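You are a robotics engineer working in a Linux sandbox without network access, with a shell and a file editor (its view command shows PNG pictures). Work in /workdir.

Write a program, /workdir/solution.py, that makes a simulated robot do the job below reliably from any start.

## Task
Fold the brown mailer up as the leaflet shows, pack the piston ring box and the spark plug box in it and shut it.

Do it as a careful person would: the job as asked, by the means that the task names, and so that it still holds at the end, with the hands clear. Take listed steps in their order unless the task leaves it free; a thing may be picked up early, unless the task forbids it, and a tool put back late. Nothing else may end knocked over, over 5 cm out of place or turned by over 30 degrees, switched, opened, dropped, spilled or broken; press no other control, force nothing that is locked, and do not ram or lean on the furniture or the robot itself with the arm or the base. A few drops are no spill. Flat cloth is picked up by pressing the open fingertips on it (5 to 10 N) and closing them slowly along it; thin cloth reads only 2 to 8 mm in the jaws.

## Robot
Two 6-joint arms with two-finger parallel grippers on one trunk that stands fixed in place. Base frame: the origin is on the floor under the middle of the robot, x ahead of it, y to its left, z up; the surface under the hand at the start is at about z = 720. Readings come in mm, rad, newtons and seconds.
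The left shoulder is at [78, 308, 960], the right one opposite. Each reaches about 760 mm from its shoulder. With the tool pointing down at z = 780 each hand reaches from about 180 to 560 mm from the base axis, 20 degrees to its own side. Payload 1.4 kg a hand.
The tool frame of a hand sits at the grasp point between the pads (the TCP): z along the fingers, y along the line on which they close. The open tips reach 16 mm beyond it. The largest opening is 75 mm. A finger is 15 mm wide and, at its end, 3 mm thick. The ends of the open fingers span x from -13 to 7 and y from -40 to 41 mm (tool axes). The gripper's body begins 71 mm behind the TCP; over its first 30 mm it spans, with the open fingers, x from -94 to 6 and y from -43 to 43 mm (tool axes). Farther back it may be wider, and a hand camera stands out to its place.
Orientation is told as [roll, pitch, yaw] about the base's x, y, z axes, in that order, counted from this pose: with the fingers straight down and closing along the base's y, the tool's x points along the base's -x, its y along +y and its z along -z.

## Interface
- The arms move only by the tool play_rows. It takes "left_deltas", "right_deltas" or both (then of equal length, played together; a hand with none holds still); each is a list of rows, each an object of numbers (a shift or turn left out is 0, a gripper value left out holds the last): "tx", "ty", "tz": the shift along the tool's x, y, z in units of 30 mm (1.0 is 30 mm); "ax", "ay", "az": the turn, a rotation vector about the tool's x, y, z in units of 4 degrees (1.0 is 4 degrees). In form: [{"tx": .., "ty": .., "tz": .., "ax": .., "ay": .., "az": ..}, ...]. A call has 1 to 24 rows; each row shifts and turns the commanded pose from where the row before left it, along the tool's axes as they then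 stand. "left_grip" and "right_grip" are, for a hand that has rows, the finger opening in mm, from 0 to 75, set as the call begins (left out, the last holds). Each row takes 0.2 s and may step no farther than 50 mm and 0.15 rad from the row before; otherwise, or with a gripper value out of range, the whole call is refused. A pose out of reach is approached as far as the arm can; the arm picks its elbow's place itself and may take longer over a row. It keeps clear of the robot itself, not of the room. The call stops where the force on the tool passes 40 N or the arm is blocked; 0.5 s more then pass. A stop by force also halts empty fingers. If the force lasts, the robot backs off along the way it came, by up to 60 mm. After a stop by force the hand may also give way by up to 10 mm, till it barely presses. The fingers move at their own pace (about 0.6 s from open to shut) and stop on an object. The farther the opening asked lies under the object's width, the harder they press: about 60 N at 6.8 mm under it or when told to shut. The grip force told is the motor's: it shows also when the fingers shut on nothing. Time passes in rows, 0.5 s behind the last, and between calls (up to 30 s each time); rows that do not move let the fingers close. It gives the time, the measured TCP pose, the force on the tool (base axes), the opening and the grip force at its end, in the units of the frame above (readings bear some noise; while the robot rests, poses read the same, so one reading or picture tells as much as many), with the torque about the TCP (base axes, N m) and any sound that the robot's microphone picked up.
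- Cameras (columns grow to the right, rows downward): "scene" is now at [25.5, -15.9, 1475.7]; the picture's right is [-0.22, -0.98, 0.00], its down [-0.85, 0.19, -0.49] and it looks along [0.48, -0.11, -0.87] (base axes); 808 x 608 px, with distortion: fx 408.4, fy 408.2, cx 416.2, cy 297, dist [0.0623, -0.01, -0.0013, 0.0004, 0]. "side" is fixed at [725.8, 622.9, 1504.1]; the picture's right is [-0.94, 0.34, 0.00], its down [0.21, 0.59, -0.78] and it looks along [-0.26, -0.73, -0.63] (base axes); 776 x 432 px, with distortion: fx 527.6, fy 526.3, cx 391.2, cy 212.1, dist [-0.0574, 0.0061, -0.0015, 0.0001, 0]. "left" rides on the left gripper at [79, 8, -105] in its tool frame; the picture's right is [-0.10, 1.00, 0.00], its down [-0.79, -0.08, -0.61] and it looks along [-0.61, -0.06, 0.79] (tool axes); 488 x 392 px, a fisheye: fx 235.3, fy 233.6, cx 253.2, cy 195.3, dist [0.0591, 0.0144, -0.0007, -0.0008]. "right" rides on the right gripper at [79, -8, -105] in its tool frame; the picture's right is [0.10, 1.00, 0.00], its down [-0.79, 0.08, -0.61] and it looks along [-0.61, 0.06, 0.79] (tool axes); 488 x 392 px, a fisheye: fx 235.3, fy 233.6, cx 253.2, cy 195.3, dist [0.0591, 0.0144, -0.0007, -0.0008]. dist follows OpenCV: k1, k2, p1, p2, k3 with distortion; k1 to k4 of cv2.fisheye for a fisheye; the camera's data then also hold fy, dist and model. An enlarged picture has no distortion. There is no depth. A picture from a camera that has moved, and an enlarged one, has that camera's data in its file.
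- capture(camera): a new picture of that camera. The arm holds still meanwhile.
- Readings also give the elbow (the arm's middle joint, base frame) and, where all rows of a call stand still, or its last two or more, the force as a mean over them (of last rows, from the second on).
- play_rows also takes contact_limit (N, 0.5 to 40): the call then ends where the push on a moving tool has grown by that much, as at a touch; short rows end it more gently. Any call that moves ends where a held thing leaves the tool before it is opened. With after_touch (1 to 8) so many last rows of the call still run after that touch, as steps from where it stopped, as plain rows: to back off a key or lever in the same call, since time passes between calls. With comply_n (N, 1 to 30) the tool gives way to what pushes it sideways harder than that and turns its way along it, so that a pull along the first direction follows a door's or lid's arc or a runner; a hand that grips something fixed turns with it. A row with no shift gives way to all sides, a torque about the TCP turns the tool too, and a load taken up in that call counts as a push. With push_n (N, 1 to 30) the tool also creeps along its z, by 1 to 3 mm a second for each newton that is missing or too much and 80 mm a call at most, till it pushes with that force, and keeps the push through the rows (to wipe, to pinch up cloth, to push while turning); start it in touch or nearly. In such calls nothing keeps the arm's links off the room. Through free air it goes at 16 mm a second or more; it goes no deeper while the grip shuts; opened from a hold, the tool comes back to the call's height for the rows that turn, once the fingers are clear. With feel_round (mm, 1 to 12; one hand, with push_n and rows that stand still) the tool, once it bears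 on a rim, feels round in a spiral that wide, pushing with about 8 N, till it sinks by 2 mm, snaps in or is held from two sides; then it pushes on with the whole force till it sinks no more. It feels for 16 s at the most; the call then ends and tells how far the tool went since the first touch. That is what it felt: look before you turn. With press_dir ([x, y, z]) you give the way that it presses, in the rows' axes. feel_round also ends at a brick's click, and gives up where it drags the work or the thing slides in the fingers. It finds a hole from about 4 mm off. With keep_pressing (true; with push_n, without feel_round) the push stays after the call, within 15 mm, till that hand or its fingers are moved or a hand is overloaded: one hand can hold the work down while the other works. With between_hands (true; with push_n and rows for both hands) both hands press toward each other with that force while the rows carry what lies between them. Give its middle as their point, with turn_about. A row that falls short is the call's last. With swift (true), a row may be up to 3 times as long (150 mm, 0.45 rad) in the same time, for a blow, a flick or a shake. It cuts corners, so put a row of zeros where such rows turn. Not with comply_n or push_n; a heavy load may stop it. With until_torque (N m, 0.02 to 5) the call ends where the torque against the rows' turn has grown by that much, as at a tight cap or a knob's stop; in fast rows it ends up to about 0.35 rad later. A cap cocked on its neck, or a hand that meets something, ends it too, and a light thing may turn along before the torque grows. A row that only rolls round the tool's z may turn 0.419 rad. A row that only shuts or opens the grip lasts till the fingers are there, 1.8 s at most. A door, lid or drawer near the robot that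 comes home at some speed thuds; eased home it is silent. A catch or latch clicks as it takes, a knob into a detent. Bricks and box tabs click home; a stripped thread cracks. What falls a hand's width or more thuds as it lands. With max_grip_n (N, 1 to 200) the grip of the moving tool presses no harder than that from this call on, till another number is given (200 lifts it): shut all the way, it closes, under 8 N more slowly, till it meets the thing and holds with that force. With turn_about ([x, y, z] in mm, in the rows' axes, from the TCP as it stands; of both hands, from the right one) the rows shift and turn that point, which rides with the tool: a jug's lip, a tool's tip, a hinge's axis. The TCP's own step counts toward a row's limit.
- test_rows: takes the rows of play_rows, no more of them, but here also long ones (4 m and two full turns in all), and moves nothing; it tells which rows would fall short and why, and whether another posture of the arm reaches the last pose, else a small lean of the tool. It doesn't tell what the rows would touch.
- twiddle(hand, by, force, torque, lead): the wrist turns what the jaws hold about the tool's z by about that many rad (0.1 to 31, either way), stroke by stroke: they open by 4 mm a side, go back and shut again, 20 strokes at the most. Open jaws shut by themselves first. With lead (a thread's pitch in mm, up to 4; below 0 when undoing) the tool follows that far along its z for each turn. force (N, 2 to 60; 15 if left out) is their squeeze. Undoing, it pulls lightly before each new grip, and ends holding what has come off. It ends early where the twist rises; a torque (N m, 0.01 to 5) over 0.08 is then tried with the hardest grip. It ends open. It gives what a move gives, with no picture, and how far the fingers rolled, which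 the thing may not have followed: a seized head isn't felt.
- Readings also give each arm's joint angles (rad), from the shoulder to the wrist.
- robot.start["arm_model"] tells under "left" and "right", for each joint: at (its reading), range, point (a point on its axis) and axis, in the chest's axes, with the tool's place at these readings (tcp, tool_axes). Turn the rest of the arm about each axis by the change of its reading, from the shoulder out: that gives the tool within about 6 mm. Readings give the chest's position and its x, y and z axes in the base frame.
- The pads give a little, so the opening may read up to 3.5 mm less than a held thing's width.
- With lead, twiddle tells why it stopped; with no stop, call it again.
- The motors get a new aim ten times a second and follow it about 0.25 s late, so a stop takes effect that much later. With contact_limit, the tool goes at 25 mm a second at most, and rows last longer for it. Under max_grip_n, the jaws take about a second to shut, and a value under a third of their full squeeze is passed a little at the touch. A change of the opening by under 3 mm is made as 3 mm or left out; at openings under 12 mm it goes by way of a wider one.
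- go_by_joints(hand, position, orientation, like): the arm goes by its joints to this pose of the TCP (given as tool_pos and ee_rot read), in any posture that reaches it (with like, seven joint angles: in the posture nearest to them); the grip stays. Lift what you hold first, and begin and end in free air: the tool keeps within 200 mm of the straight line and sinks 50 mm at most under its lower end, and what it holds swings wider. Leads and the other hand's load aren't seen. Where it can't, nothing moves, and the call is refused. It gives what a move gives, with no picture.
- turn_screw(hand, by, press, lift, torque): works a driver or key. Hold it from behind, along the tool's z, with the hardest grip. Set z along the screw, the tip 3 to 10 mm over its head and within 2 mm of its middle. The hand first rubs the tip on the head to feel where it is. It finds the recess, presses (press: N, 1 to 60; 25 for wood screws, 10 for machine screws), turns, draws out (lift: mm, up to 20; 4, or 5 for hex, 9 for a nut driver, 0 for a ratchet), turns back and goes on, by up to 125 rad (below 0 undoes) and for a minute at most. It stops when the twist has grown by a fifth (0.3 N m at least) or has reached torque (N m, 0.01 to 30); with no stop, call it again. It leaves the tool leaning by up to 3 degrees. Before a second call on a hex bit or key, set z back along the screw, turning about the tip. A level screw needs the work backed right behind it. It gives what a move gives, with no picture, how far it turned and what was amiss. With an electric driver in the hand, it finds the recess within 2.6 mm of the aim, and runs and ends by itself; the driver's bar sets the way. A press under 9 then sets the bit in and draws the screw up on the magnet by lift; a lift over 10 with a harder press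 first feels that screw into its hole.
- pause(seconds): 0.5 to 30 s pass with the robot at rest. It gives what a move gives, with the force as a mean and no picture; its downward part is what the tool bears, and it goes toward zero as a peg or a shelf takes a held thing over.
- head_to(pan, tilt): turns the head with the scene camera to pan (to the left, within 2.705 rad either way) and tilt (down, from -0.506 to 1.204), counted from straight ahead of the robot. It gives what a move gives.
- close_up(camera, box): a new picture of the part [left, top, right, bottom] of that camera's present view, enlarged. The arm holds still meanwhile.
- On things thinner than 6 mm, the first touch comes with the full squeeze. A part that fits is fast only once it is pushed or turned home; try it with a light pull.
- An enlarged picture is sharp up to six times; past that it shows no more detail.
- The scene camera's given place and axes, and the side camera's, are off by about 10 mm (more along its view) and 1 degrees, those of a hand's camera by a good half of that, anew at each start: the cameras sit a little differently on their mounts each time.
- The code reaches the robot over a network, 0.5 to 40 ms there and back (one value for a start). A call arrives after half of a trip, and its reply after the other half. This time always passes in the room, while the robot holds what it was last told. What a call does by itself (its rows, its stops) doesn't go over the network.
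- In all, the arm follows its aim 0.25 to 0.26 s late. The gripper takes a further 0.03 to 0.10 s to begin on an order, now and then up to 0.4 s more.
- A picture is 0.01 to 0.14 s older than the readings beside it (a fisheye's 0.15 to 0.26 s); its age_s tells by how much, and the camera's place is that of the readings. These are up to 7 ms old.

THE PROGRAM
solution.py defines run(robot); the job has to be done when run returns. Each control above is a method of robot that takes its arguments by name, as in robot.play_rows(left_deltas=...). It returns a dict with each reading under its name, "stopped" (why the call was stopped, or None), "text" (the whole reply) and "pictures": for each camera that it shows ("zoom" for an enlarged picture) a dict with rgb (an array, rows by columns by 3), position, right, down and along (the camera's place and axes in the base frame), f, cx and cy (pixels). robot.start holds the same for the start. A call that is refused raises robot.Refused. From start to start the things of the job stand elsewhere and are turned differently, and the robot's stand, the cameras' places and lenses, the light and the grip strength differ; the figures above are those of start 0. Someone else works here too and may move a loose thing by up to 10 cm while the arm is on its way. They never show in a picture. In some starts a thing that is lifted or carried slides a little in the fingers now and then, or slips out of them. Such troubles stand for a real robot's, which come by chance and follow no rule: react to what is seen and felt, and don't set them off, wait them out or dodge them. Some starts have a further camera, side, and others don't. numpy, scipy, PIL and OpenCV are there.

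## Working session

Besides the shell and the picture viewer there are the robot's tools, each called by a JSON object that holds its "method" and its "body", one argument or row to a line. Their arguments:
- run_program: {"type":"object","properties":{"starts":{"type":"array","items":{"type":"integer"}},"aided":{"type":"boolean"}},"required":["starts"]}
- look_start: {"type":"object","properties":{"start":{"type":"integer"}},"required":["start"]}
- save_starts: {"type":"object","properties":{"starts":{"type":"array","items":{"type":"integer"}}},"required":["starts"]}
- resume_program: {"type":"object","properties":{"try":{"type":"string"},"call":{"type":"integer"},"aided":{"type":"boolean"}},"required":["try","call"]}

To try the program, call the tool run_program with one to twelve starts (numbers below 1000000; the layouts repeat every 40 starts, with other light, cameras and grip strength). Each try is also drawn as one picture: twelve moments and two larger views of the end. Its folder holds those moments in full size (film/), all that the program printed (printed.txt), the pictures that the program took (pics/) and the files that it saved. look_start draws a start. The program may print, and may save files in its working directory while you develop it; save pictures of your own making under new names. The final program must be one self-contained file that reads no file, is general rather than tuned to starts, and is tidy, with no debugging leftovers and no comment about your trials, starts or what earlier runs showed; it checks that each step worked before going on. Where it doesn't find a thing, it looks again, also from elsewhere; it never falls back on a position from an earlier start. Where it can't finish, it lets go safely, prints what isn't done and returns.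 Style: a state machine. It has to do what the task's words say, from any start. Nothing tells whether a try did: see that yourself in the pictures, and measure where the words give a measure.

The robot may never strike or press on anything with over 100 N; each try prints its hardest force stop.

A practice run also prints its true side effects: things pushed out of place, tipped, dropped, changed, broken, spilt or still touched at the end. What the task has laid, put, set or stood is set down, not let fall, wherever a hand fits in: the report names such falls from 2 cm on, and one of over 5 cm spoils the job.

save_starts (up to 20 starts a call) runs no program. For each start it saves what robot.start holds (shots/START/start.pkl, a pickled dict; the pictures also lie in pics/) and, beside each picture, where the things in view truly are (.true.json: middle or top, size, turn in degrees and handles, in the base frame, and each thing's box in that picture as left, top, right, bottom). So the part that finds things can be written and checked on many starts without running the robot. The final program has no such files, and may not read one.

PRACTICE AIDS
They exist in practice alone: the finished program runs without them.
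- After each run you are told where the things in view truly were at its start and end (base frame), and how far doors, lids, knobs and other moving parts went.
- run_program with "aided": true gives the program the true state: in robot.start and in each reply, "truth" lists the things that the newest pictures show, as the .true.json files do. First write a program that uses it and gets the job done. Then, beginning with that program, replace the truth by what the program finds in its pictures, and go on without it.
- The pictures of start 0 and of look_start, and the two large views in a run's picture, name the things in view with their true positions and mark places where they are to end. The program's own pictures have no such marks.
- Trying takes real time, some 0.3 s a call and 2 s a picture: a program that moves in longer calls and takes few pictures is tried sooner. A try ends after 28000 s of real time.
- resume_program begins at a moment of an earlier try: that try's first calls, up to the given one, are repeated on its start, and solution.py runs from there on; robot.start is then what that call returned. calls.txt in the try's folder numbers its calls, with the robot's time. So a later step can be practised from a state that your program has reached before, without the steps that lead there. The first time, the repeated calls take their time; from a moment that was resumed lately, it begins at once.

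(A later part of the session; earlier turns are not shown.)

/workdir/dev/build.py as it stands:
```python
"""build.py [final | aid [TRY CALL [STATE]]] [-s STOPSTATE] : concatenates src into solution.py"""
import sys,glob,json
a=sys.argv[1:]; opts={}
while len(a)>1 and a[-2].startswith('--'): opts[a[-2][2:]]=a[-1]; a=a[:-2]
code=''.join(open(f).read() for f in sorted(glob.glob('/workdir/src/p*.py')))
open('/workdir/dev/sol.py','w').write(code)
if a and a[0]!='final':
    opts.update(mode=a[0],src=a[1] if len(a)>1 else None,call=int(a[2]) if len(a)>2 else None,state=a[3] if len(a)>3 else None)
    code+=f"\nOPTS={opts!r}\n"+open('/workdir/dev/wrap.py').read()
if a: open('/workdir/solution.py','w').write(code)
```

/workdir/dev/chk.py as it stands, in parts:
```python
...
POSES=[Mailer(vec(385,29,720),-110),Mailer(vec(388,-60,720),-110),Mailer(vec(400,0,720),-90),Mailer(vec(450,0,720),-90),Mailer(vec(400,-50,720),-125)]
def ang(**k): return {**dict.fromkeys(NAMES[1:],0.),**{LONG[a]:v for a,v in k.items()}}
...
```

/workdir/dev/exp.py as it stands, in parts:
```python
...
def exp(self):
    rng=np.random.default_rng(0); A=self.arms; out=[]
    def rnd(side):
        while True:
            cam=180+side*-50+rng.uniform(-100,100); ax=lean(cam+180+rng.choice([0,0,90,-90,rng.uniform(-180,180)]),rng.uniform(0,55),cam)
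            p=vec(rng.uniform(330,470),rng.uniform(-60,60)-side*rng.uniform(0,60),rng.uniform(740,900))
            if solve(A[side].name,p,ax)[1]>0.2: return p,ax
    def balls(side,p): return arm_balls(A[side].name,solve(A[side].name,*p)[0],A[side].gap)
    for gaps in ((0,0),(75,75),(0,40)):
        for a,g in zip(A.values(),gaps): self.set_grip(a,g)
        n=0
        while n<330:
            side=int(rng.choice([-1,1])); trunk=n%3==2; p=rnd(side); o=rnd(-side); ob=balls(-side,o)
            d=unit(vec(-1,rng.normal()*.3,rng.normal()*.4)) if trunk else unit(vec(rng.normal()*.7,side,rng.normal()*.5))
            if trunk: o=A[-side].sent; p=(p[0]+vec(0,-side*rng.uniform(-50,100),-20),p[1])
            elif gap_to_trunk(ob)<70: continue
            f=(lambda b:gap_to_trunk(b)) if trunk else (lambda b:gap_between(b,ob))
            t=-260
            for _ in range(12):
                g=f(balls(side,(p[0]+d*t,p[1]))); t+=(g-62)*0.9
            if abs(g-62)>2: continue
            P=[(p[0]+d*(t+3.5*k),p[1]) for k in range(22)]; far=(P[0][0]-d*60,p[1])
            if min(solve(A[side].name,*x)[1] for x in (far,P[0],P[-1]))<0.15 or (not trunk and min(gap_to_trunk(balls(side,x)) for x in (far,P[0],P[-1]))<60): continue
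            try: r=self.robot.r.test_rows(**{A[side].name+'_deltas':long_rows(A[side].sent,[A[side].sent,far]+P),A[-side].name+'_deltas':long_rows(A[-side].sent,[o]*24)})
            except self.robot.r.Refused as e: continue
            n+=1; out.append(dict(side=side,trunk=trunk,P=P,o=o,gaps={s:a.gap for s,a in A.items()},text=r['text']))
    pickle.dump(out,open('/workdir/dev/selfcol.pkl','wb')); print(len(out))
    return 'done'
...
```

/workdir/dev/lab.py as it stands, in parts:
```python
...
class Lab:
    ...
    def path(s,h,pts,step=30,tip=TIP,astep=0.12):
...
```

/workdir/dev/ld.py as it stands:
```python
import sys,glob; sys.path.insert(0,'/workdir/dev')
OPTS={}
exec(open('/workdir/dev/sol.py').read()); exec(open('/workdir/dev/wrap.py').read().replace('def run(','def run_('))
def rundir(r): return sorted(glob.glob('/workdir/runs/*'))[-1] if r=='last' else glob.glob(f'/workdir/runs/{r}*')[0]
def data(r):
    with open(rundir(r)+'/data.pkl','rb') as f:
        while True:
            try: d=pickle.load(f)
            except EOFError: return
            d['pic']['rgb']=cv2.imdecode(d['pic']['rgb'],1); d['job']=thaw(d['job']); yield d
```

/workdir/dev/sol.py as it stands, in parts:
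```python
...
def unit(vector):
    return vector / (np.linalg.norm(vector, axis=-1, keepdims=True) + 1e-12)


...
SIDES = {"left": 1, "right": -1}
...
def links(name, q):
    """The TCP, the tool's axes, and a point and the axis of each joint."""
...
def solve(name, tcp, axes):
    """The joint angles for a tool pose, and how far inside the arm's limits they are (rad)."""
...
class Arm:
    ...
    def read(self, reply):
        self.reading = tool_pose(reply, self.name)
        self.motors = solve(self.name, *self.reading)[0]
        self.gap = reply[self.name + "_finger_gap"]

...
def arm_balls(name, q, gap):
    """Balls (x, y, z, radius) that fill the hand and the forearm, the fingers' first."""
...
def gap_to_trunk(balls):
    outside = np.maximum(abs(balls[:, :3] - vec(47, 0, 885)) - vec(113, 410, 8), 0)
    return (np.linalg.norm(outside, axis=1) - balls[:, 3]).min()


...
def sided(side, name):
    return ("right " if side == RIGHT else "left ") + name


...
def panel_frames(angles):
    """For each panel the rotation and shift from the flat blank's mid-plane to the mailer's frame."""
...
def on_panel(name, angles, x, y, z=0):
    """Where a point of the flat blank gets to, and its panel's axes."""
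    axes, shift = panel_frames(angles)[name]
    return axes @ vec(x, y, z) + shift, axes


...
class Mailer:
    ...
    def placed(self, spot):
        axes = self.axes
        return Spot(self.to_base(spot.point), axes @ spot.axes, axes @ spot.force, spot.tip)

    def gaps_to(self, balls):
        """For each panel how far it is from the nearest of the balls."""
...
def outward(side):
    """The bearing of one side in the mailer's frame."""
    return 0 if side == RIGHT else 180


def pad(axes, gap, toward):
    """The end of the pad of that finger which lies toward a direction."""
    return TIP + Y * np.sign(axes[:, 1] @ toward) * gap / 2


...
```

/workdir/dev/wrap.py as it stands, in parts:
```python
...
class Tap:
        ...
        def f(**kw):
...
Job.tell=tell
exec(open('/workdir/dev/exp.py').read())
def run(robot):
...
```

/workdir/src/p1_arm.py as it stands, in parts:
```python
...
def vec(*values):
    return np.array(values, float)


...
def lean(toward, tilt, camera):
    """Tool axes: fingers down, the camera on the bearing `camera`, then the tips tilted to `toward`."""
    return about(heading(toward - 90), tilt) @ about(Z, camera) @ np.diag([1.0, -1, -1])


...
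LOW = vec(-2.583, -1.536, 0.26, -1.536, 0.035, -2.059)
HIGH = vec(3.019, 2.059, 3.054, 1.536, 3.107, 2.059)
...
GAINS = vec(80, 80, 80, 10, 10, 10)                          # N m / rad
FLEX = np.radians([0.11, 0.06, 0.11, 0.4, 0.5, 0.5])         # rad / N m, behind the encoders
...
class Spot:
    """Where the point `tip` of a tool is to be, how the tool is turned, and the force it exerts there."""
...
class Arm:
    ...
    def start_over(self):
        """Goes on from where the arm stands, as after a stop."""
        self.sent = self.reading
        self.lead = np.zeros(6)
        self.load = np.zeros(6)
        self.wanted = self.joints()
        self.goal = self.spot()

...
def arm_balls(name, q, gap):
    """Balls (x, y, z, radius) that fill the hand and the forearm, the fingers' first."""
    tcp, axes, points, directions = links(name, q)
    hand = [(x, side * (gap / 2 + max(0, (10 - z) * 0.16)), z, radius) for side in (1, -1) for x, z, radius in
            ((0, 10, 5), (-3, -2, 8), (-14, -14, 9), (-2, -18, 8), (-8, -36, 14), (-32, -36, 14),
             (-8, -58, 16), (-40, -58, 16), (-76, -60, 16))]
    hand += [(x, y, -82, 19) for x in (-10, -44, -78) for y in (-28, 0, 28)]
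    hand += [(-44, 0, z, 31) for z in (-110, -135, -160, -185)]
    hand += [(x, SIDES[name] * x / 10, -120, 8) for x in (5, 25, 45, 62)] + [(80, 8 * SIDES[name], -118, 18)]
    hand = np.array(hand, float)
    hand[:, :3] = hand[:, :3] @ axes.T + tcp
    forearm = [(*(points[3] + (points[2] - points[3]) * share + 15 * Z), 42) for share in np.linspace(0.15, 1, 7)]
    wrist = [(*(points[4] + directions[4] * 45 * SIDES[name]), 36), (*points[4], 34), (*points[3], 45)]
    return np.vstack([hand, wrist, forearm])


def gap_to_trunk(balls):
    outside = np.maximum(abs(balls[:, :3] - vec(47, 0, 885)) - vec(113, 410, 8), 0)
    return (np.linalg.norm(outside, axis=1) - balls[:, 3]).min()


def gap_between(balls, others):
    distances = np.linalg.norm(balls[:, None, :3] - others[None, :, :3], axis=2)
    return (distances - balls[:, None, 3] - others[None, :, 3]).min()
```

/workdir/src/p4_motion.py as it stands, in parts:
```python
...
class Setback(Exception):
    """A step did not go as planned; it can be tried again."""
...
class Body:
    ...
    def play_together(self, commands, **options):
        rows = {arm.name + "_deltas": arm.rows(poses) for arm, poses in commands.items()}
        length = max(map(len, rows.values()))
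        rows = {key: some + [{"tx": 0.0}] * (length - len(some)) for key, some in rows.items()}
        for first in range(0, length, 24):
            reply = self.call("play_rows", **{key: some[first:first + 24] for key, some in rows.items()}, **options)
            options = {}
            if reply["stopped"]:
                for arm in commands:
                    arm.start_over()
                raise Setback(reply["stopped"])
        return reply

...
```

```bash
cd /workdir; cat > dev/selfcol.py <<'EOF'
from ld import *
import re,collections
D=pickle.load(open('/workdir/dev/selfcol.pkl','rb')); NM={-1:'left',1:'right'}; S=[]; why=collections.Counter()
for d in D:
    m=re.search(NM[d['side']]+r' hand would fall short: rows? ([\d, ]+) \(row (\d+): (.*?); short by ([\d.]+) mm and ([\d.]+)',d['text'])
    if not m: why['none' if 'every' in d['text'] else 'other']+=1; continue
    k=int(m[2])-3; why[(m[3],k>0)]+=1
    if k<1 or 'meet' not in m[3]: continue
    p=((d['P'][k][0]+d['P'][k-1][0])/2,d['P'][k][1]); s=d['side']
    S.append(dict(trunk='body' in m[3],name=NM[s],q=solve(NM[s],*p)[0],gap=d['gaps'][s],oname=NM[-s],oq=solve(NM[-s],*d['o'])[0],ogap=d['gaps'][-s],short=float(m[4])))
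def part(i): return 'tip' if i<18 and i%9<4 else 'fing' if i<18 else 'body' if i<27 else 'motor' if i<31 else 'stalk' if i<35 else 'cam' if i==35 else ('j5','wrist','knuckle')[i-36] if i<39 else 'fore'
if __name__=='__main__':
    print(why); R=collections.defaultdict(list)
    for s in S:
        b=arm_balls(s['name'],s['q'],s['gap'])
        if s['trunk']:
            g=np.array([gap_to_trunk(x[None]) for x in b]); R['T '+part(g.argmin())].append(g.min())
        else:
            o=arm_balls(s['oname'],s['oq'],s['ogap']); g=np.linalg.norm(b[:,None,:3]-o[None,:,:3],axis=2)-b[:,None,3]-o[None,:,3]; i,j=np.unravel_index(g.argmin(),g.shape)
            R[' '.join(sorted([part(i),part(j)]))].append(g.min())
    for k,v in sorted(R.items()):
        if len(v)>2: print(f'{k:16s}',len(v),np.percentile(v,[0,10,50,90,100]).round())
    print(np.percentile([s['short'] for s in S],[0,10,50,90,100]))
EOF
cd dev; python3 selfcol.py
```

```text
Counter({'none': 652, ('the arm would meet the other arm', True): 210, ("the arm would meet the robot's body", True): 125, ("the arm would meet the robot's body", False): 3})
T cam            91 [-9.  8. 30. 52. 62.]
T knuckle        16 [ 2.  9. 23. 51. 52.]
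T motor          11 [22. 30. 47. 59. 60.]
body body        7 [-7. -5.  6. 14. 17.]
body fing        4 [ 4.  5.  9. 12. 13.]
body j5          28 [-6. -0.  9. 17. 22.]
body knuckle     5 [-3. -2.  5. 13. 14.]
body tip         6 [-3. -2.  3.  6.  8.]
cam fing         3 [ 2.  3.  7. 18. 21.]
cam j5           9 [-12.   3.  12.  20.  21.]
cam knuckle      3 [-2. -0.  5.  5.  5.]
fing fing        8 [ 5.  6. 13. 17. 20.]
fing j5          44 [-3.  2. 13. 20. 25.]
fore j5          5 [ 6.  6.  8. 18. 19.]
j5 j5            36 [ 7. 11. 18. 24. 33.]
j5 knuckle       27 [-3.  5. 16. 22. 25.]
j5 motor         3 [ 7.  9. 15. 18. 19.]
j5 wrist         4 [ 9. 11. 18. 25. 26.]
[3. 3. 5. 6. 7.]
```

```bash
cd /workdir; cp dev/selfcol.pkl dev/selfcol0.pkl; python3 - <<'EOF'
s=open('dev/exp.py').read()
a=s.index("            t=-260"); b=s.index("            if min(solve")
s=s[:a]+'''            t=-260; hi,lo=(75,-5) if trunk else (40,-12)
            for _ in range(12):
                g=f(balls(side,(p[0]+d*t,p[1]))); t+=(g-hi)*0.9
            if abs(g-hi)>2: continue
            t2=t
            for _ in range(6):
                g=f(balls(side,(p[0]+d*t2,p[1]))); t2+=(g-lo)
            if g>lo+5 or t2-t>110: continue
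            P=[(p[0]+d*u,p[1]) for u in np.linspace(t,t2,22)]; far=(P[0][0]-d*60,p[1])
'''+s[b:]
s=s.replace('default_rng(0)','default_rng(1)').replace('n<330','n<600').replace("n%3==2","n%4==3").replace("rng.uniform(740,900)","rng.uniform(740,830)")
open('dev/exp.py','w').write(s)
EOF
python3 dev/build.py aid 029_start5 113 exp
```

```text
(no output)
```

{"method": "resume_program", "body": {
  "try": "029_start5",
  "call": 113
}}

```text
start 5: the program ran to its end; ended at 243 s after 1806 calls; force stops 0; side effects: none; picture: runs/032_start5/film.png
truly, at the start (base frame, mm): brown mailer middle [341.0, -71.0, 721.0], turned -121.0 degrees; piston ring box middle [530.0, 145.0, 728.0], turned -90.0 degrees; brown mailer inside top [344.0, -73.0, 723.0], turned -121.0 degrees; spark plug box middle [362.0, 154.0, 730.0], turned 167.0 degrees; brown mailer right back ear middle [353.0, -201.0, 721.0], turned to 0.0 degrees (shut 90.0, open 0.0); brown mailer right lid wing middle [426.0, -236.0, 721.0], turned to 0.0 degrees (shut 90.0, open 0.0); brown mailer back wall middle [409.0, -113.0, 721.0], turned to -0.0 degrees (shut 90.0, open 0.0); brown mailer lid middle [476.0, -154.0, 721.0], turned to -0.0 degrees (shut 90.0, open 0.0); brown mailer right outer wall middle [280.0, -170.0, 721.0], turned to -0.0 degrees (shut 90.0, open 0.0); brown mailer right wall top middle [263.0, -198.0, 721.0], turned to -0.0 degrees (shut 90.0, open 0.0); brown mailer right inner wall middle [247.0, -225.0, 721.0], turned to -0.0 degrees (shut 90.0, open 0.0); brown mailer tuck flap middle [540.0, -193.0, 721.0], turned to -0.0 degrees (shut 90.0, open 0.0); lapping stick middle [350.0, -370.0, 729.0], turned -127.0 degrees; brown mailer left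 inner wall middle [435.0, 83.0, 721.0], turned to -0.0 degrees (shut 90.0, open 0.0); brown mailer left lid wing middle [526.0, -72.0, 721.0], turned to 0.0 degrees (shut 90.0, open 0.0); brown mailer left back ear middle [462.0, -23.0, 721.0], turned to 0.0 degrees (shut 90.0, open 0.0)
truly, at the end (base frame, mm): brown mailer middle [398.0, 22.0, 722.0], turned -97.0 degrees; piston ring box middle [600.0, 366.0, 728.0], turned 7.0 degrees; brown mailer inside top [402.0, 21.0, 723.0], turned -97.0 degrees; spark plug box middle [595.0, 208.0, 730.0], turned 167.0 degrees; wire brush middle [262.0, -474.0, 740.0], turned -60.0 degrees; lapping stick middle [350.0, -370.0, 729.0], turned -127.0 degrees; piston middle [417.0, -530.0, 743.0], turned -105.0 degrees; spark plug middle [107.0, -498.0, 728.0], turned -85.0 degrees; steel rinsing cup middle [361.0, -658.0, 758.0], turned -135.0 degrees; head nut middle [193.0, -653.0, 729.0], turned -135.0 degrees; copper washer middle [223.0, -682.0, 725.0], turned -135.0 degrees; brown mailer left inner wall middle [419.0, 201.0, 722.0], turned to 0.1 degrees (shut 90.0, open 0.0); head nut middle [175.0, -676.0, 729.0], turned -118.0 degrees; brown mailer right inner wall middle [377.0, -157.0, 722.0], turned to 0.0 degrees (shut 90.0, open 0.0); brown mailer left wall top middle [415.0, 169.0, 722.0], turned to -0.1 degrees (shut 90.0, open 0.0); copper washer middle [206.0, -706.0, 725.0], turned -135.0 degrees
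truly, parts that move: brown mailer right back ear turns from 90 (shut) to 0 (open) degrees: 0 at the start, 0 to 0 on the way, 0 at the end; brown mailer right lid wing turns from 90 (shut) to 0 (open) degrees: 0 at the start, 0 to 0 on the way, 0 at the end; brown mailer back wall turns from 90 (shut) to 0 (open) degrees: -0 at the start, -0 to -0 on the way, -0 at the end; brown mailer lid turns from 90 (shut) to 0 (open) degrees: -0 at the start, -0 to -0 on the way, -0 at the end; brown mailer right outer wall turns from 90 (shut) to 0 (open) degrees: -0 at the start, -0 to -0 on the way, -0 at the end; brown mailer right wall top turns from 90 (shut) to 0 (open) degrees: -0 at the start, -0 to -0 on the way, -0 at the end; brown mailer right inner wall turns from 90 (shut) to 0 (open) degrees: -0 at the start, -0 to -0 on the way, 0 at the end; brown mailer tuck flap turns from 90 (shut) to 0 (open) degrees: -0 at the start, -0 to -0 on the way, -0 at the end
== [113] exp
1800
```

```bash
cd /workdir/dev; python3 selfcol.py
```

```text
Counter({('the arm would meet the other arm', True): 833, 'none': 769, ("the arm would meet the robot's body", True): 196, ("the arm would meet the robot's body", False): 2})
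T cam            99 [-4. -2.  9. 27. 74.]
T fore           12 [ 0.  1.  6. 12. 12.]
T knuckle        40 [-3. -3.  3. 48. 58.]
T motor          37 [-4. -3. 24. 51. 56.]
body body        70 [-11.  -9.   3.  14.  23.]
body cam         21 [-11.  -8.   3.  16.  18.]
body fing        82 [-11.  -9.  -0.  14.  19.]
body j5          115 [-11.  -6.   4.  14.  20.]
body knuckle     4 [-2. -1.  1.  7. 10.]
body motor       6 [-6. -5.  1. 12. 18.]
body stalk       3 [-5. -4. -1.  6.  8.]
body tip         5 [-11. -11.  -9.  -2.   3.]
body wrist       5 [-3. -3. -2.  9. 14.]
cam cam          20 [-11.  -4.   5.  12.  12.]
cam fing         9 [-8. -5.  0. 13. 18.]
cam j5           50 [-11.  -9.   2.  19.  25.]
cam knuckle      6 [-3. -0.  6.  7.  7.]
cam motor        25 [-10.  -8.  -4.   3.  13.]
cam stalk        13 [-8. -7.  2. 10. 17.]
cam tip          3 [-11.  -8.   4.   9.  10.]
cam wrist        18 [-11.  -7.  -3.   1.   6.]
fing fing        48 [-11. -10.  -0.  11.  25.]
fing j5          44 [-10.  -3.   7.  22.  24.]
fing motor       4 [-11.  -9.  -2.   0.   0.]
fing tip         9 [-11. -11.  -1.   9.  11.]
fing wrist       6 [-6. -3.  1. 15. 26.]
fore j5          8 [ 1.  9. 15. 24. 25.]
j5 j5            146 [ 4. 10. 16. 25. 31.]
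j5 knuckle       50 [-3.  6. 17. 23. 26.]
j5 motor         21 [ 8. 10. 15. 23. 24.]
j5 stalk         9 [-7. -7.  4. 14. 17.]
j5 tip           5 [-11.  -3.  15.  19.  19.]
j5 wrist         14 [10. 14. 16. 22. 23.]
stalk tip        3 [-0.  0.  4.  5.  5.]
[3. 3. 5. 6. 8.]
```

```bash
cd /workdir/dev; cat > selffit.py <<'EOF'
from ld import *
import re
D=pickle.load(open('selfcol.pkl','rb'))+pickle.load(open('selfcol0.pkl','rb')); NM={-1:'left',1:'right'}
def frames(name,pose):
    q=solve(name,*pose)[0]; tcp,axes,P,A=links(name,q); s=SIDES[name]
    def fr(x,y): x=unit(x); return np.c_[x,y,np.cross(x,y)]
    z5=A[4]*s; x5=-s*A[5]
    return np.array([tcp,P[4],P[3],P[3],P[2]]),np.array([axes,fr(x5,np.cross(z5,x5)),fr(P[4]-P[3],A[1]),fr(P[3]-P[2],A[1]),fr(P[2]-P[1],A[1])])
S={0:[],1:[]}
for d in D:
    m=re.search(NM[d['side']]+r' hand would fall short: rows? ([\d, ]+) \(row (\d+): (.*?); short by ([\d.]+) mm and ([\d.]+)',d['text']); s=d['side']
    if m:
        k=int(m[2])-3
        if k<1 or ('body' in m[3])!=d['trunk']: continue
        items=[(k,0),(k-1,1),(max(k-5,0),1)]
    elif 'every' in d['text']: items=[(21,1),(14,1)]
    else: continue
    o=frames(NM[-s],d['o'])
    for k,free in items: S[int(d['trunk'])].append((*frames(NM[s],d['P'][k]),*o,free,s,d['gaps'][s],d['gaps'][-s]))
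S={k:[np.array(c) for c in zip(*v)] for k,v in S.items()}
def world(B,link,O,R): return O[:,link]+np.einsum('nbij,bj->nbi',R[:,link],B[:,:3])
def fit(B,link,its=500,lr=.6,sc=2.5):
    O,R,O2,R2,free,*_=S[0]; y=2.*free-1; m=np.zeros_like(B); v=m.copy(); n=np.arange(len(y))
    for it in range(its):
        a,b=world(B,link,O,R),world(B,link,O2,R2); V=a[:,:,None]-b[:,None]; d=np.linalg.norm(V,axis=3); g=d-B[:,3,None]-B[:,3]
        T=max(.3,6*(1-it/its*1.5)); w=np.exp(-(g-g.min((1,2),keepdims=True))/T); w/=w.sum((1,2),keepdims=True); gm=g.min((1,2))
        e=-y/(1+np.exp(np.clip(y*gm/sc,-30,30))); w=w*e[:,None,None]; U=V/d[...,None]*w[...,None]
        G=np.c_[np.einsum('nbij,nbi->bj',R[:,link],U.sum(2))-np.einsum('nbij,nbi->bj',R2[:,link],U.sum(1)),-w.sum((0,2))-w.sum((0,1))]
        m=.9*m+.1*G; v=.99*v+.01*G*G; B=B-lr*(1-it/its*.9)*m/(np.sqrt(v/(1-.99**(it+1)))+.3)
    use=np.bincount(np.r_[np.unravel_index(g.reshape(len(y),-1).argmin(1),g.shape[1:])][np.r_[abs(gm),abs(gm)]<8],minlength=len(B))
    return B,gm,use
if __name__=='__main__':
    init=[(0,0,0,0,12),(0,-20,0,-30,25),(0,-15,20,-70,28),(0,-15,-20,-70,28),(0,-70,20,-70,28),(0,-70,-20,-70,28),(0,-44,0,-110,35),(0,-44,0,-160,35),(0,80,0,-118,20),(0,40,0,-118,10),
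          (1,0,0,0,40),(2,74,0,50,42),(2,30,0,50,30),(2,0,0,0,45),(3,-50,0,0,40),(3,-110,0,0,40)]
    link=np.array([i[0] for i in init]); B,gm,use=fit(np.array([i[1:] for i in init],float),link,400)
    for l,b,u in zip(link,B,use): print(l,b,u)
    free=S[0][4]; print('free',np.percentile(gm[free==1],[0,1,5,20]),'hit',np.percentile(gm[free==0],[80,95,99,100]),len(gm)); pickle.dump((B,link),open('/tmp/B.pkl','wb'))
EOF
time python3 selffit.py
```

```text
0 [-16.3   7.4  -5.    6. ] 32
0 [-29.3  -1.6 -35.2  12.5] 32
0 [-21.2  43.2 -66.3   9.9] 130
0 [-21.2 -17.6 -88.2  15.2] 70
0 [-81.4  35.8 -71.1  11.7] 189
0 [-88.3 -30.7 -71.6   8.9] 154
0 [-55.1 -30.5 -96.1  10.1] 63
0 [ -46.8    0.9 -149.5   29.2] 181
0 [  88.3    0.4 -129.6    5.4] 312
0 [  24.5    2.2 -123.6    3.7] 56
1 [-13.1  -1.    6.6  30.1] 131
2 [76.4  0.1 72.1 30. ] 1778
2 [53.3 -0.3 68.2 31.1] 898
2 [18.3  0.6  6.7 44.1] 286
3 [-4.2 -0.1  6.4 47.2] 247
3 [-137.8    0.9   35.3   53.3] 15
free [-15.   -5.5  -1.8   3. ] hit [ 3.5 12.7 21.1 50.6] 5057
real	0m36.335s
user	0m33.498s
sys	0m1.232s
```

```bash
cd /workdir/dev; cat > /tmp/a.py <<'EOF'
import sys; sys.path.insert(0,'/workdir/dev')
from selffit import *
B,link=pickle.load(open('/tmp/B.pkl','rb')); O,R,_,_,free,side,*_=S[1]; a=world(B,link,O,R)
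def gap(a,x1,z0,z1):
    out=np.stack([np.maximum(a[...,0]-x1,0),0*a[...,0],np.maximum(np.maximum(z0-a[...,2],a[...,2]-z1),0)],-1); return np.linalg.norm(out,axis=-1)-B[:,3]
best=[]
for x1,z0,z1 in product(range(150,200,4),range(800,885,6),range(885,930,6)):
    g=gap(a,x1,z0,z1).min(1); best.append((((g>0)!=(free==1)).sum(),x1,z0,z1))
print(sorted(best)[:4],len(free),(free==0).sum()); _,x1,z0,z1=min(best); G=gap(a,x1,z0,z1); g=G.min(1)
print('free',np.percentile(g[free==1],[0,1,5,20]),'hit',np.percentile(g[free==0],[20,50,80,95,100]))
for i in np.where((free==0)&(g>15))[0][:30]: print(side[i],G[i].argmin(),round(g[i]),'cam',a[i,8],'tcp',O[i,0],'knuckle',O[i,2],'elbow',O[i,4])
EOF
python3 /tmp/a.py
```

```text
[(np.int64(323), 150, 884, 885), (np.int64(324), 150, 800, 885), (np.int64(324), 150, 806, 885), (np.int64(324), 150, 812, 885)] 1877 321
free [-1.4  3.4  8.  18.2] hit [15.6 29.3 53.9 65.7 80.2]
1 15 47 cam [  85.7 -145.   694.3] tcp [144.8 -52.3 582.4] knuckle [ 203.  -130.8  796.9] elbow [ 234.4  -93.7 1044.4]
-1 2 24 cam [186.4 129.7 914.4] tcp [199.5 217.  784.8] knuckle [ 206.5  260.5 1025.1] elbow [  55.3  301.3 1222.8]
1 10 48 cam [167.3 -75.3 800.4] tcp [ 315.2 -127.3  796.3] knuckle [ 195.8 -113.7  997.9] elbow [ 117.6 -221.  1212.3]
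-1 10 59 cam [161.1  36.5 799.4] tcp [313.5  36.4 762.2] knuckle [216.8  63.6 981.5] elbow [ 140.3  178.9 1192.4]
-1 8 19 cam [168.7  23.3 867.9] tcp [303.4  53.3 793.4] knuckle [ 256.5   57.9 1033.4] elbow [ 138.5  203.3 1202.4]
-1 10 56 cam [169.9 -39.1 797.9] tcp [306.8  31.2 767.6] knuckle [229.9  -6.1 990.9] elbow [ 145.3  146.4 1173.2]
1 10 22 cam [ 164.3 -192.9  798.3] tcp [ 306.7 -130.6  777.5] knuckle [ 166.7 -154.9  963.8] elbow [ 127.1 -208.8 1207. ]
-1 10 17 cam [142.3  91.1 778.5] tcp [278.7  15.4 762.3] knuckle [166.9 108.8 955.5] elbow [ 128.4  177.7 1195.1]
1 13 37 cam [ 159.6 -158.9  788. ] tcp [ 306.9 -108.1  770. ] knuckle [ 178.3 -178.1  963.6] elbow [ 136.1 -221.6 1208.4]
-1 15 38 cam [ 96.4  15.4 709.7] tcp [154.6 -61.5 586. ] knuckle [211.5 -28.2 817.7] elbow [ 172.1   57.1 1051.8]
1 3 29 cam [ 144.  -121.8  997.4] tcp [ 167.4 -108.7  842.9] knuckle [ 239.7 -213.4 1032.9] elbow [  91.  -285.  1223.6]
-1 8 33 cam [175.9 -55.4 856.1] tcp [284.5  16.5 768.6] knuckle [ 266.6    5.5 1013.3] elbow [ 156.9  161.8 1178.1]
1 8 35 cam [173.1  38.7 851.4] tcp [284.8 -58.1 798.8] knuckle [ 241.7  -10.4 1032.6] elbow [ 137.7 -176.1 1191.9]
-1 8 25 cam [163.1 182.  857. ] tcp [306.4 144.8 805.2] knuckle [ 211.7  185.6 1026.2] elbow [  86.4  280.1 1223.7]
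1 14 23 cam [ 106.3 -143.8  732.1] tcp [155.2 -66.5 604.7] knuckle [206.5 -62.7 841.9] elbow [ 190.5  -88.6 1092.3]
-1 8 46 cam [162.6  53.7 834.1] tcp [315.6  28.1 811.2] knuckle [ 200.9   79.7 1016.2] elbow [ 114.7  214.5 1211.1]
-1 14 26 cam [ 86.4  95.9 716. ] tcp [170.6  55.8 589.8] knuckle [203.6  41.8 831.6] elbow [ 183.9   77.3 1080.6]
-1 8 21 cam [168.1  -2.2 864.7] tcp [261.6  33.3 743.8] knuckle [309.7 -48.8 969.8] elbow [ 192.8  114.5 1122.4]
1 8 61 cam [ 161.6 -120.   818.3] tcp [301.2 -66.7 770.7] knuckle [ 210.7 -123.   989.8] elbow [ 129.8 -218.  1209. ]
-1 8 23 cam [176.9  72.4 876.1] tcp [220.3 150.3 747.1] knuckle [217.2 200.1 986.4] elbow [ 129.8  255.6 1216.4]
-1 14 25 cam [125.9   3.3 718.9] tcp [208.7  63.2 599.9] knuckle [207.9 103.9 842. ] elbow [ 208.9  102.5 1094.2]
-1 8 21 cam [167.9 169.5 864.8] tcp [306.  181.4 791.4] knuckle [ 242.3  192.8 1027. ] elbow [ 104.4  273.9 1222.1]
1 9 59 cam [ 164.2 -109.5  820.3] tcp [308.2 -53.  794.8] knuckle [ 194.4 -125.3  996.4] elbow [ 116.4 -226.6 1213.8]
-1 13 42 cam [153.  128.7 783.1] tcp [301.5  96.6 744.2] knuckle [197.9 144.6 958.5] elbow [ 147.6  201.3 1199.1]
1 10 23 cam [ 140.5 -137.9  774.2] tcp [ 274.8 -211.8  740.9] knuckle [ 185.9 -187.1  962.5] elbow [ 142.5 -226.  1207.9]
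1 13 52 cam [ 162.5 -134.9  788.6] tcp [287.  -64.  724.8] knuckle [ 219.2 -117.   953.3] elbow [ 159.7 -185.4 1188.7]
1 10 67 cam [179.2 -57.6 802.6] tcp [ 263.8 -164.2  724.6] knuckle [ 244.5 -137.2  967.4] elbow [ 164.1 -208.1 1195.7]
-1 8 28 cam [170.5  73.1 857.5] tcp [315.8 128.9 837.6] knuckle [ 211.7  113.4 1050.7] elbow [  94.7  257.3 1221.7]
1 1 23 cam [ 202.1 -137.7  974.9] tcp [ 168.  -234.   855.8] knuckle [ 268.8 -259.7 1076.8] elbow [  67.5 -298.6 1223.7]
1 13 60 cam [ 165.3 -258.1  798.5] tcp [ 229.3 -185.8  674.9] knuckle [ 247.4 -163.6  917.5] elbow [ 210.2 -190.8 1165.5]
```

```bash
cd /workdir/dev; cat > /tmp/a.py <<'EOF'
import sys; sys.path.insert(0,'/workdir/dev')
from selffit import *
B,link=pickle.load(open('/tmp/B.pkl','rb')); O,R,_,_,free,side,*_=S[1]; a=world(B,link,O,R)
def gap(a,x1,z0,z1,r):
    out=np.stack([np.maximum(a[...,0]-x1+r,0),0*a[...,0],np.maximum(np.maximum(z0+r-a[...,2],a[...,2]-z1+r),0)],-1); return np.linalg.norm(out,axis=-1)-B[:,3]-r
best=[]
for x1,z0,z1,r in product(range(150,185,4),range(700,840,12),range(885,1100,20),(0,40,80)):
    g=gap(a,x1,z0,z1,r).min(1); best.append((int(np.minimum(np.maximum(g*(1-2*free),0),15).sum()),x1,z0,z1,r))
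print(sorted(best)[:4],len(free),(free==0).sum()); G=gap(a,*min(best)[1:]); g=G.min(1)
print('free',np.percentile(g[free==1],[0,1,5,20]),'hit',np.percentile(g[free==0],[20,50,80,95,100]))
for i in np.where((free==0)&(g>20))[0][:10]: print(side[i],G[i].argmin(),round(g[i]),'cam',a[i,8],'tcp',O[i,0],'knuckle',O[i,2],'elbow',O[i,4])
EOF
python3 /tmp/a.py
```

```text
[(1052, 170, 784, 885, 40), (1067, 166, 772, 885, 40), (1146, 166, 784, 885, 40), (1183, 166, 760, 925, 80)] 1877 321
free [-15.3  -7.9  -2.9   4. ] hit [-6.7 -2.2  2.7  7.6 42.7]
-1 0 43 cam [117.9 286.2 999.1] tcp [190.  208.1 883.7] knuckle [ 194.6  200.3 1127.9] elbow [   2.3  342.8 1207.5]
1 0 22 cam [ 230.9  -25.4 1007.6] tcp [185.9 -63.7 862.3] knuckle [ 284.1 -144.6 1053.8] elbow [ 126.1 -254.2 1217. ]
1 3 32 cam [ 176.8 -113.3  965.5] tcp [ 223.3 -153.4  821.2] knuckle [ 196.7 -251.6 1037.9] elbow [  31.3 -310.1 1219.1]
```

```bash
cd /workdir; python3 - <<'EOF'
s=open('src/p1_arm.py').read()
s=s.replace('''    wrist = [(*(points[4] + directions[4] * 45 * SIDES[name]), 36), (*points[4], 34), (*points[3], 45)]
''','''    motor = directions[4] * SIDES[name]
    wrist = [(*(points[4] + 72 * motor), 31), (*(points[4] + 68 * motor + 0.28 * (points[3] - points[4])), 31),
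             (*(points[4] + 10 * motor), 32), (*(0.8 * points[3] + 0.2 * points[4] + 7 * motor), 46)]
''')
s=s.replace('''    outside = np.maximum(abs(balls[:, :3] - vec(47, 0, 885)) - vec(113, 410, 8), 0)
    return (np.linalg.norm(outside, axis=1) - balls[:, 3]).min()''','''    outside = np.maximum(abs(balls[:, :3] - vec(20, 0, 840)) - vec(108, 400, 22), 0)
    return (np.linalg.norm(outside, axis=1) - balls[:, 3]).min() - 40''')
open('src/p1_arm.py','w').write(s)
s=open('src/p4_motion.py').read()
s=s.replace('''            if reply["stopped"]:
                for arm in commands:
                    arm.start_over()
                raise Setback(reply["stopped"])''','''            if reply["stopped"] or "out of reach" in reply["text"]:
                for arm in commands:
                    arm.start_over()
                raise Setback(reply["stopped"] or "a row fell short")''')
open('src/p4_motion.py','w').write(s)
s=open('dev/selfcol.py').read().replace("('j5','wrist','knuckle')[i-36] if i<39","('j5','j5','wrist','knuckle')[i-36] if i<40")
open('dev/selfcol.py','w').write(s)
s=open('dev/chk.py').read()
s=s[:s.index('def chk')]+'''POSES=[Mailer(vec(400,20,720),-95),Mailer(vec(400,-80,720),-100),Mailer(vec(400,45,720),-90),Mailer(vec(440,0,720),-90)]
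def balls_in(side,spot,gap,m):
    "true and commanded balls, margin"
    name='left' if side<0 else 'right'; s=m.placed(spot); q,mg=solve(name,s.tcp,s.axes); P,A=links(name,q)[2:]
    load=np.cross(A,(s.point-P)/1000)@s.force; qc=q+load*(FLEX+1/GAINS); mg=min(mg,(qc-LOW).min(),(HIGH-qc).min())
    lim=np.r_[qc-LOW,HIGH-qc]; return arm_balls(name,q,gap),arm_balls(name,qc,gap),mg,(lim.argmin()%6+1 if lim.min()<=mg+1e-9 else 'r')
def chk(tag,side,spot,gap,angles=None,other=None,poses=None):
    out=[]; poses=poses or POSES
    for m in poses:
        b,c,mg,j=balls_in(side,spot,gap,m); t=f"{mg:5.2f}({j}) t{gap_to_trunk(c):4.0f}"
        if other: ob,oc,*_=balls_in(-side,*other,m); t+=f" o{gap_between(b,ob):4.0f}{gap_between(c,oc):4.0f}"
        out.append(t)
    m=replace(poses[0],angles=angles or ang()); b=balls_in(side,spot,gap,m)[0]
    g=m.gaps_to(np.delete(b,[0,9],0)); near=' '.join(f"{OLD.SHORT.get(k,k)}:{v:.0f}" for k,v in sorted(g.items(),key=lambda kv:kv[1])[:3])
    print(f"{tag:14s}",' | '.join(out),'||',near,'z',f"{(b[18:,2]-b[18:,3]).min()-720:.0f}")
def best_pin(side,work,states,gap=75,xs=range(-60,61,15),ys=range(-30,31,15),bonus=lambda x,y:0,top=4,tilts=(20,35,48),cap=30,cams=range(150,391,15)):
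    WB=[[np.vstack(x) for x in zip(*[balls_in(-side,s,g,m)[:2] for s,g in work])] for m in POSES]; res=[]
    for cam,tilt,d in product(cams,tilts,(0,-45,45,-90,90)):
        if d and gap>10: continue
        ax=lean(cam+180+d,tilt,cam)
        for x,y in product(xs,ys):
            sp=Spot(vec(x,y,3),ax,-20*Z)
            b=balls_in(side,sp,gap,POSES[0])[0]; pg=min([99]+[v for a in states for k,v in replace(POSES[0],angles=a).gaps_to(b).items() if panel_frames(a)[k][0][2,2]<.99])
            if pg<3: continue
            og=99; mg=9
            for m,w in zip(POSES,WB):
                b,c,g,_=balls_in(side,sp,gap,m); og=min(og,gap_between(b,w[0]),gap_between(c,w[1]),gap_to_trunk(c)); mg=min(mg,g)
            res.append((min(pg*2.5,og,mg*100,cap)+bonus(x,y)-tilt/100,(x,y),'cam',cam,'tilt',tilt,'d',d,'panel',round(pg),'arm',round(og),'reach',round(mg,2)))
    for r in sorted(res,reverse=True)[:top]: print('   ',round(r[0],1),*r[1:])
'''
open('dev/chk.py','w').write(s)
EOF
python3 dev/build.py; cd dev; python3 selfcol.py | grep -E 'j5|T '; cat > /tmp/a.py <<'EOF'
import sys; sys.path.insert(0,'/workdir/dev')
from chk import *
for side,x,cam in ((-1,-32,180),(-1,-50,180),(1,40,0)):
    ax=lean(90,10,cam); tp=pad(ax,30,-Y)
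    W=[(Spot(vec(x,-114,30),ax,tip=tp),30),(Spot(vec(x,-109,0),ax,7*Y,tip=tp),30),(Spot(vec(x,-95,38),ax,vec(0,7,-3),tip=tp),30),(Spot(vec(x,-122,25),lean(90,12,cam)),0),(Spot(vec(x,-36,45),lean(90,35,cam),3*Y),0)]
    for w in W: chk('F',side,*w)
    best_pin(-side,W,[ang(F=107)],gap=30,xs=range(-40,61,20),ys=(20,40),bonus=lambda a,b:-abs(a-x)/8,top=3)
EOF
python3 /tmp/a.py
```

```text
T cam            151 [-15. -11.  -4.   1.   4.]
T fore           4 [-2. -2.  1.  5.  6.]
T knuckle        24 [-6. -5. -1.  2.  4.]
T motor          9 [-13. -13. -11.  -8.  -7.]
T tip            4 [-7. -7. -7. -6. -5.]
body j5          90 [-18.  -9.  -4.   1.   8.]
cam j5           34 [-13.  -8.  -0.   6.   8.]
fing j5          36 [-10.  -0.   3.   8.  12.]
fore j5          18 [-15. -11.  -1.   7.  10.]
j5 j5            239 [-9. -5. -1.  4.  9.]
j5 knuckle       103 [-8. -5. -1.  5. 11.]
j5 motor         54 [-13.  -9.  -5.   0.   4.]
j5 stalk         15 [-9. -7. -3.  3.  5.]
j5 wrist         28 [-8. -7. -4.  0.  2.]
F               1.03(3) t  66 |  0.76(r) t  63 |  0.98(3) t  69 |  0.92(r) t 109 || F:37 floor:53 lfe:62 z 105
F               1.03(r) t 100 |  0.75(r) t 102 |  0.98(r) t 100 |  0.92(r) t 139 || F:7 floor:28 lfe:47 z 75
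F               1.05(r) t 115 |  0.67(r) t 113 |  1.04(r) t 118 |  0.84(r) t 159 || F:44 floor:52 lfe:66 z 113
F               0.93(3) t  40 |  0.89(r) t  38 |  0.89(3) t  43 |  1.05(r) t  83 || F:34 lfe:60 floor:75 z 96
F               0.88(r) t  74 |  0.95(r) t  76 |  0.84(r) t  74 |  1.03(5) t 111 || floor:47 F:48 lfe:69 z 90
    18.0 (60, 40) cam 375 tilt 48 d 0 panel 41 arm 38 reach 0.45
    17.7 (60, 40) cam 360 tilt 48 d 0 panel 31 arm 30 reach 0.75
    17.7 (60, 20) cam 375 tilt 48 d 0 panel 21 arm 30 reach 0.56
F               0.96(3) t  67 |  0.85(r) t  67 |  0.91(3) t  69 |  1.02(r) t 109 || F:37 lfe:49 floor:53 z 105
F               0.97(r) t 102 |  0.85(r) t 105 |  0.91(r) t 100 |  1.01(r) t 139 || F:7 floor:28 lfe:30 z 75
F               1.03(r) t 117 |  0.76(r) t 116 |  0.98(r) t 119 |  0.93(r) t 159 || F:44 floor:52 lfe:55 z 113
F               0.86(3) t  42 |  0.99(r) t  41 |  0.82(3) t  43 |  1.10(4) t  83 || F:34 lfe:47 floor:75 z 96
F               0.81(r) t  75 |  1.05(r) t  78 |  0.77(r) t  74 |  1.05(5) t 111 || floor:47 F:48 lfe:58 z 90
    18.6 (20, 40) cam 375 tilt 48 d 0 panel 41 arm 28 reach 0.4
    18.3 (40, 40) cam 375 tilt 48 d 0 panel 41 arm 38 reach 0.43
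    18.3 (40, 40) cam 360 tilt 48 d 0 panel 30 arm 31 reach 0.74
F               0.93(r) t  67 |  0.92(3) t  66 |  0.86(r) t  69 |  0.96(r) t 109 || F:37 floor:53 rfe:56 z 105
F               0.93(r) t 100 |  0.92(r) t 100 |  0.86(r) t 101 |  0.96(r) t 139 || F:7 floor:28 rfe:39 z 75
F               0.87(r) t 115 |  0.97(r) t 113 |  0.79(r) t 118 |  0.88(r) t 159 || F:44 floor:52 rfe:61 z 113
F               1.01(4) t  41 |  0.85(3) t  41 |  0.97(r) t  43 |  1.08(4) t  83 || F:34 rfe:54 floor:75 z 96
F               0.96(5) t  75 |  0.81(r) t  76 |  0.98(5) t  75 |  1.04(5) t 111 || floor:47 F:48 rfe:64 z 90
    16.5 (-40, 40) cam 165 tilt 48 d 0 panel 41 arm 33 reach 0.27
    13.9 (-20, 40) cam 165 tilt 48 d 0 panel 41 arm 22 reach 0.24
    13.4 (-40, 40) cam 180 tilt 48 d 0 panel 30 arm 24 reach 0.58
```

```bash
cd /workdir/dev; cat > /tmp/a.py <<'EOF'
import sys; sys.path.insert(0,'/workdir/dev')
from chk import *
x=-42; ax=lean(90,10,180); tp=pad(ax,30,-Y); pin=(Spot(vec(28,38,3),lean(185,48,5),-20*Z),75); chk('pin',1,*pin,ang(F=107))
for w in [(Spot(vec(x,-114,30),ax,tip=tp),30),(Spot(vec(x,-109,0),ax,6*Y,tip=tp),30),(Spot(vec(x,-95,38),ax,vec(0,6,-3),tip=tp),30),(Spot(vec(x,-80,42),lean(90,24,180),4*Y),0),(Spot(vec(x,-36,45),lean(90,35,180),3*Y),0)]: chk('F',-1,*w,other=pin)
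ax=lean(180,10,270); tp=pad(ax,36,X)
W=[(Spot(vec(133,74,30),ax,tip=tp),36),(Spot(vec(115,74,30),ax,-4*X,tip=tp),36),(Spot(vec(72,75,33),lean(180,30,270),-X),0)]
print('ear'); best_pin(-1,W,[ang(F=90)],gap=50,xs=(-60,-40,-20),ys=(30,50,70),bonus=lambda a,b:b/20,top=2)
W=[]
for B in (0,30,60,94):
    p,_=on_panel('right back ear',ang(B=B,rbe=90),106,82); W.append((Spot(p,lean(90,10+B*.43,270),4.5*unit(np.cross(X,p-50.5*Y))),3)); chk(f'steer{B}',1,*W[-1],ang(B=B,rbe=90,F=90))
best_pin(-1,W,[ang(F=90,B=94)],gap=8,xs=(-65,-50,-35),ys=(-10,0,10),bonus=lambda a,b:a/20,top=3)
for s in (1,-1):
    ax=lean(90,30,270); tp=pad(ax,60,-s*X); A=ang(F=90,B=80,lfe=90,lbe=90,rfe=90,rbe=90)
    W=[(Spot(vec(s*100,8,100),ax,-2*s*X,tp),60),(Spot(vec(s*55,8,90),ax,-2*s*X,tp),60),(Spot(vec(s*42,8,60),ax,-3*Z,tp),60),(Spot(vec(s*82,8,20),ax),10)]
    for w in W: chk('roll',s,*w,A)
    W+=[(Spot(vec(s*70,0,100),lean(outward(-s),55,270),-2*s*X),0)]
    B=dict(A); B.update({sided(-s,k):90 for k in('outer wall','wall top','inner wall')})
    best_pin(-s,W,[B],gap=8,xs=[-s*v for v in (10,25,40)],ys=(-10,0,10),top=3,cams=range(165,376,15))
EOF
python3 /tmp/a.py
```

```text
pin             0.80(r) t 163 |  0.75(r) t 157 |  0.79(r) t 169 |  0.64(r) t 194 || floor:6 B:6 F:10 z 15
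F               0.99(3) t  67 o  45  61 |  0.81(r) t  65 o  45  46 |  0.94(3) t  69 o  45  58 |  0.97(r) t 109 o  45  47 || F:37 floor:53 lfe:55 z 105
F               0.99(r) t  98 o  39  36 |  0.80(r) t  99 o  39  21 |  0.94(r) t  98 o  39  38 |  0.97(r) t 137 o  39  36 || F:7 floor:28 lfe:37 z 75
F               1.06(r) t 111 o  26  50 |  0.72(r) t 110 o  26  37 |  1.01(r) t 114 o  26  46 |  0.89(r) t 154 o  26  38 || F:44 floor:52 lfe:59 z 113
F               0.86(r) t  75 o  55  69 |  0.98(r) t  78 o  55  57 |  0.82(r) t  74 o  55  64 |  1.11(r) t 111 o  55  53 || F:46 floor:58 lfe:61 z 101
F               0.84(r) t  75 o  28  55 |  1.01(r) t  77 o  28  40 |  0.80(r) t  74 o  28  57 |  1.04(5) t 111 o  28  53 || floor:47 F:48 lfe:62 z 90
ear
    33.1 (-20, 70) cam 225 tilt 35 d 0 panel 13 arm 35 reach 0.56
    33.1 (-20, 70) cam 210 tilt 35 d 0 panel 45 arm 43 reach 0.49
steer0          0.38(r) t 176 |  0.70(r) t 168 |  0.23(r) t 184 |  0.14(r) t 194 || rbe:-6 B:32 lid:40 z 104
steer30         0.77(r) t 127 |  1.11(3) t 119 |  0.63(r) t 135 |  0.57(r) t 175 || rbe:-6 B:31 lid:37 z 111
steer60         1.08(3) t  83 |  0.79(3) t  74 |  1.04(r) t  90 |  1.02(r) t 129 || rbe:-6 B:29 lid:33 z 84
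steer94         0.80(3) t  61 |  0.51(3) t  52 |  0.87(3) t  68 |  0.85(3) t 102 || rbe:-6 rw:9 lid:9 z 37
    14.7 (-65, 10) cam 300 tilt 48 d -90 panel 7 arm 65 reach 0.71
    8.3 (-65, 0) cam 300 tilt 48 d -90 panel 5 arm 56 reach 0.67
    5.3 (-50, -10) cam 180 tilt 48 d 0 panel 3 arm 76 reach 0.73
roll            0.97(r) t  82 |  0.73(r) t  73 |  1.07(r) t  92 |  1.10(r) t 131 || tf:36 lid:48 rw:51 z 158
roll            1.11(r) t  84 |  0.83(r) t  78 |  1.03(r) t  90 |  1.02(r) t 129 || tf:30 lid:39 rw:50 z 148
roll            1.11(3) t  71 |  0.81(3) t  65 |  1.02(r) t  78 |  1.02(r) t 117 || tf:25 lid:25 rbe:27 z 118
roll            1.06(3) t  79 |  0.76(3) t  72 |  1.10(r) t  86 |  1.09(r) t 126 || rfe:-0 rbe:1 lid:18 z 78
    16.0 (-25, -10) cam 285 tilt 20 d -45 panel 6 arm 18 reach 0.71
    11.6 (-25, 0) cam 300 tilt 20 d -45 panel 5 arm 13 reach 0.69
    4.6 (-25, 10) cam 315 tilt 20 d -45 panel 4 arm 5 reach 0.63
roll            0.93(r) t 103 |  0.99(r) t 115 |  0.84(r) t  92 |  1.10(r) t 131 || tf:36 lid:48 lw:51 z 158
roll            1.00(r) t  98 |  0.86(r) t 106 |  0.93(r) t  90 |  1.02(r) t 129 || tf:30 lid:39 lw:50 z 148
roll            0.99(3) t  84 |  0.85(r) t  94 |  0.91(3) t  77 |  1.02(r) t 117 || tf:25 lid:25 lbe:27 z 118
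roll            0.95(3) t  94 |  0.92(r) t 104 |  0.87(3) t  86 |  1.09(r) t 126 || lfe:-0 lbe:1 lw:18 z 78
    16.0 (25, -10) cam 255 tilt 20 d 45 panel 6 arm 16 reach 0.84
    11.2 (25, 0) cam 240 tilt 20 d 45 panel 5 arm 11 reach 0.78
    3.6 (25, 10) cam 225 tilt 20 d 45 panel 4 arm 4 reach 0.51
```

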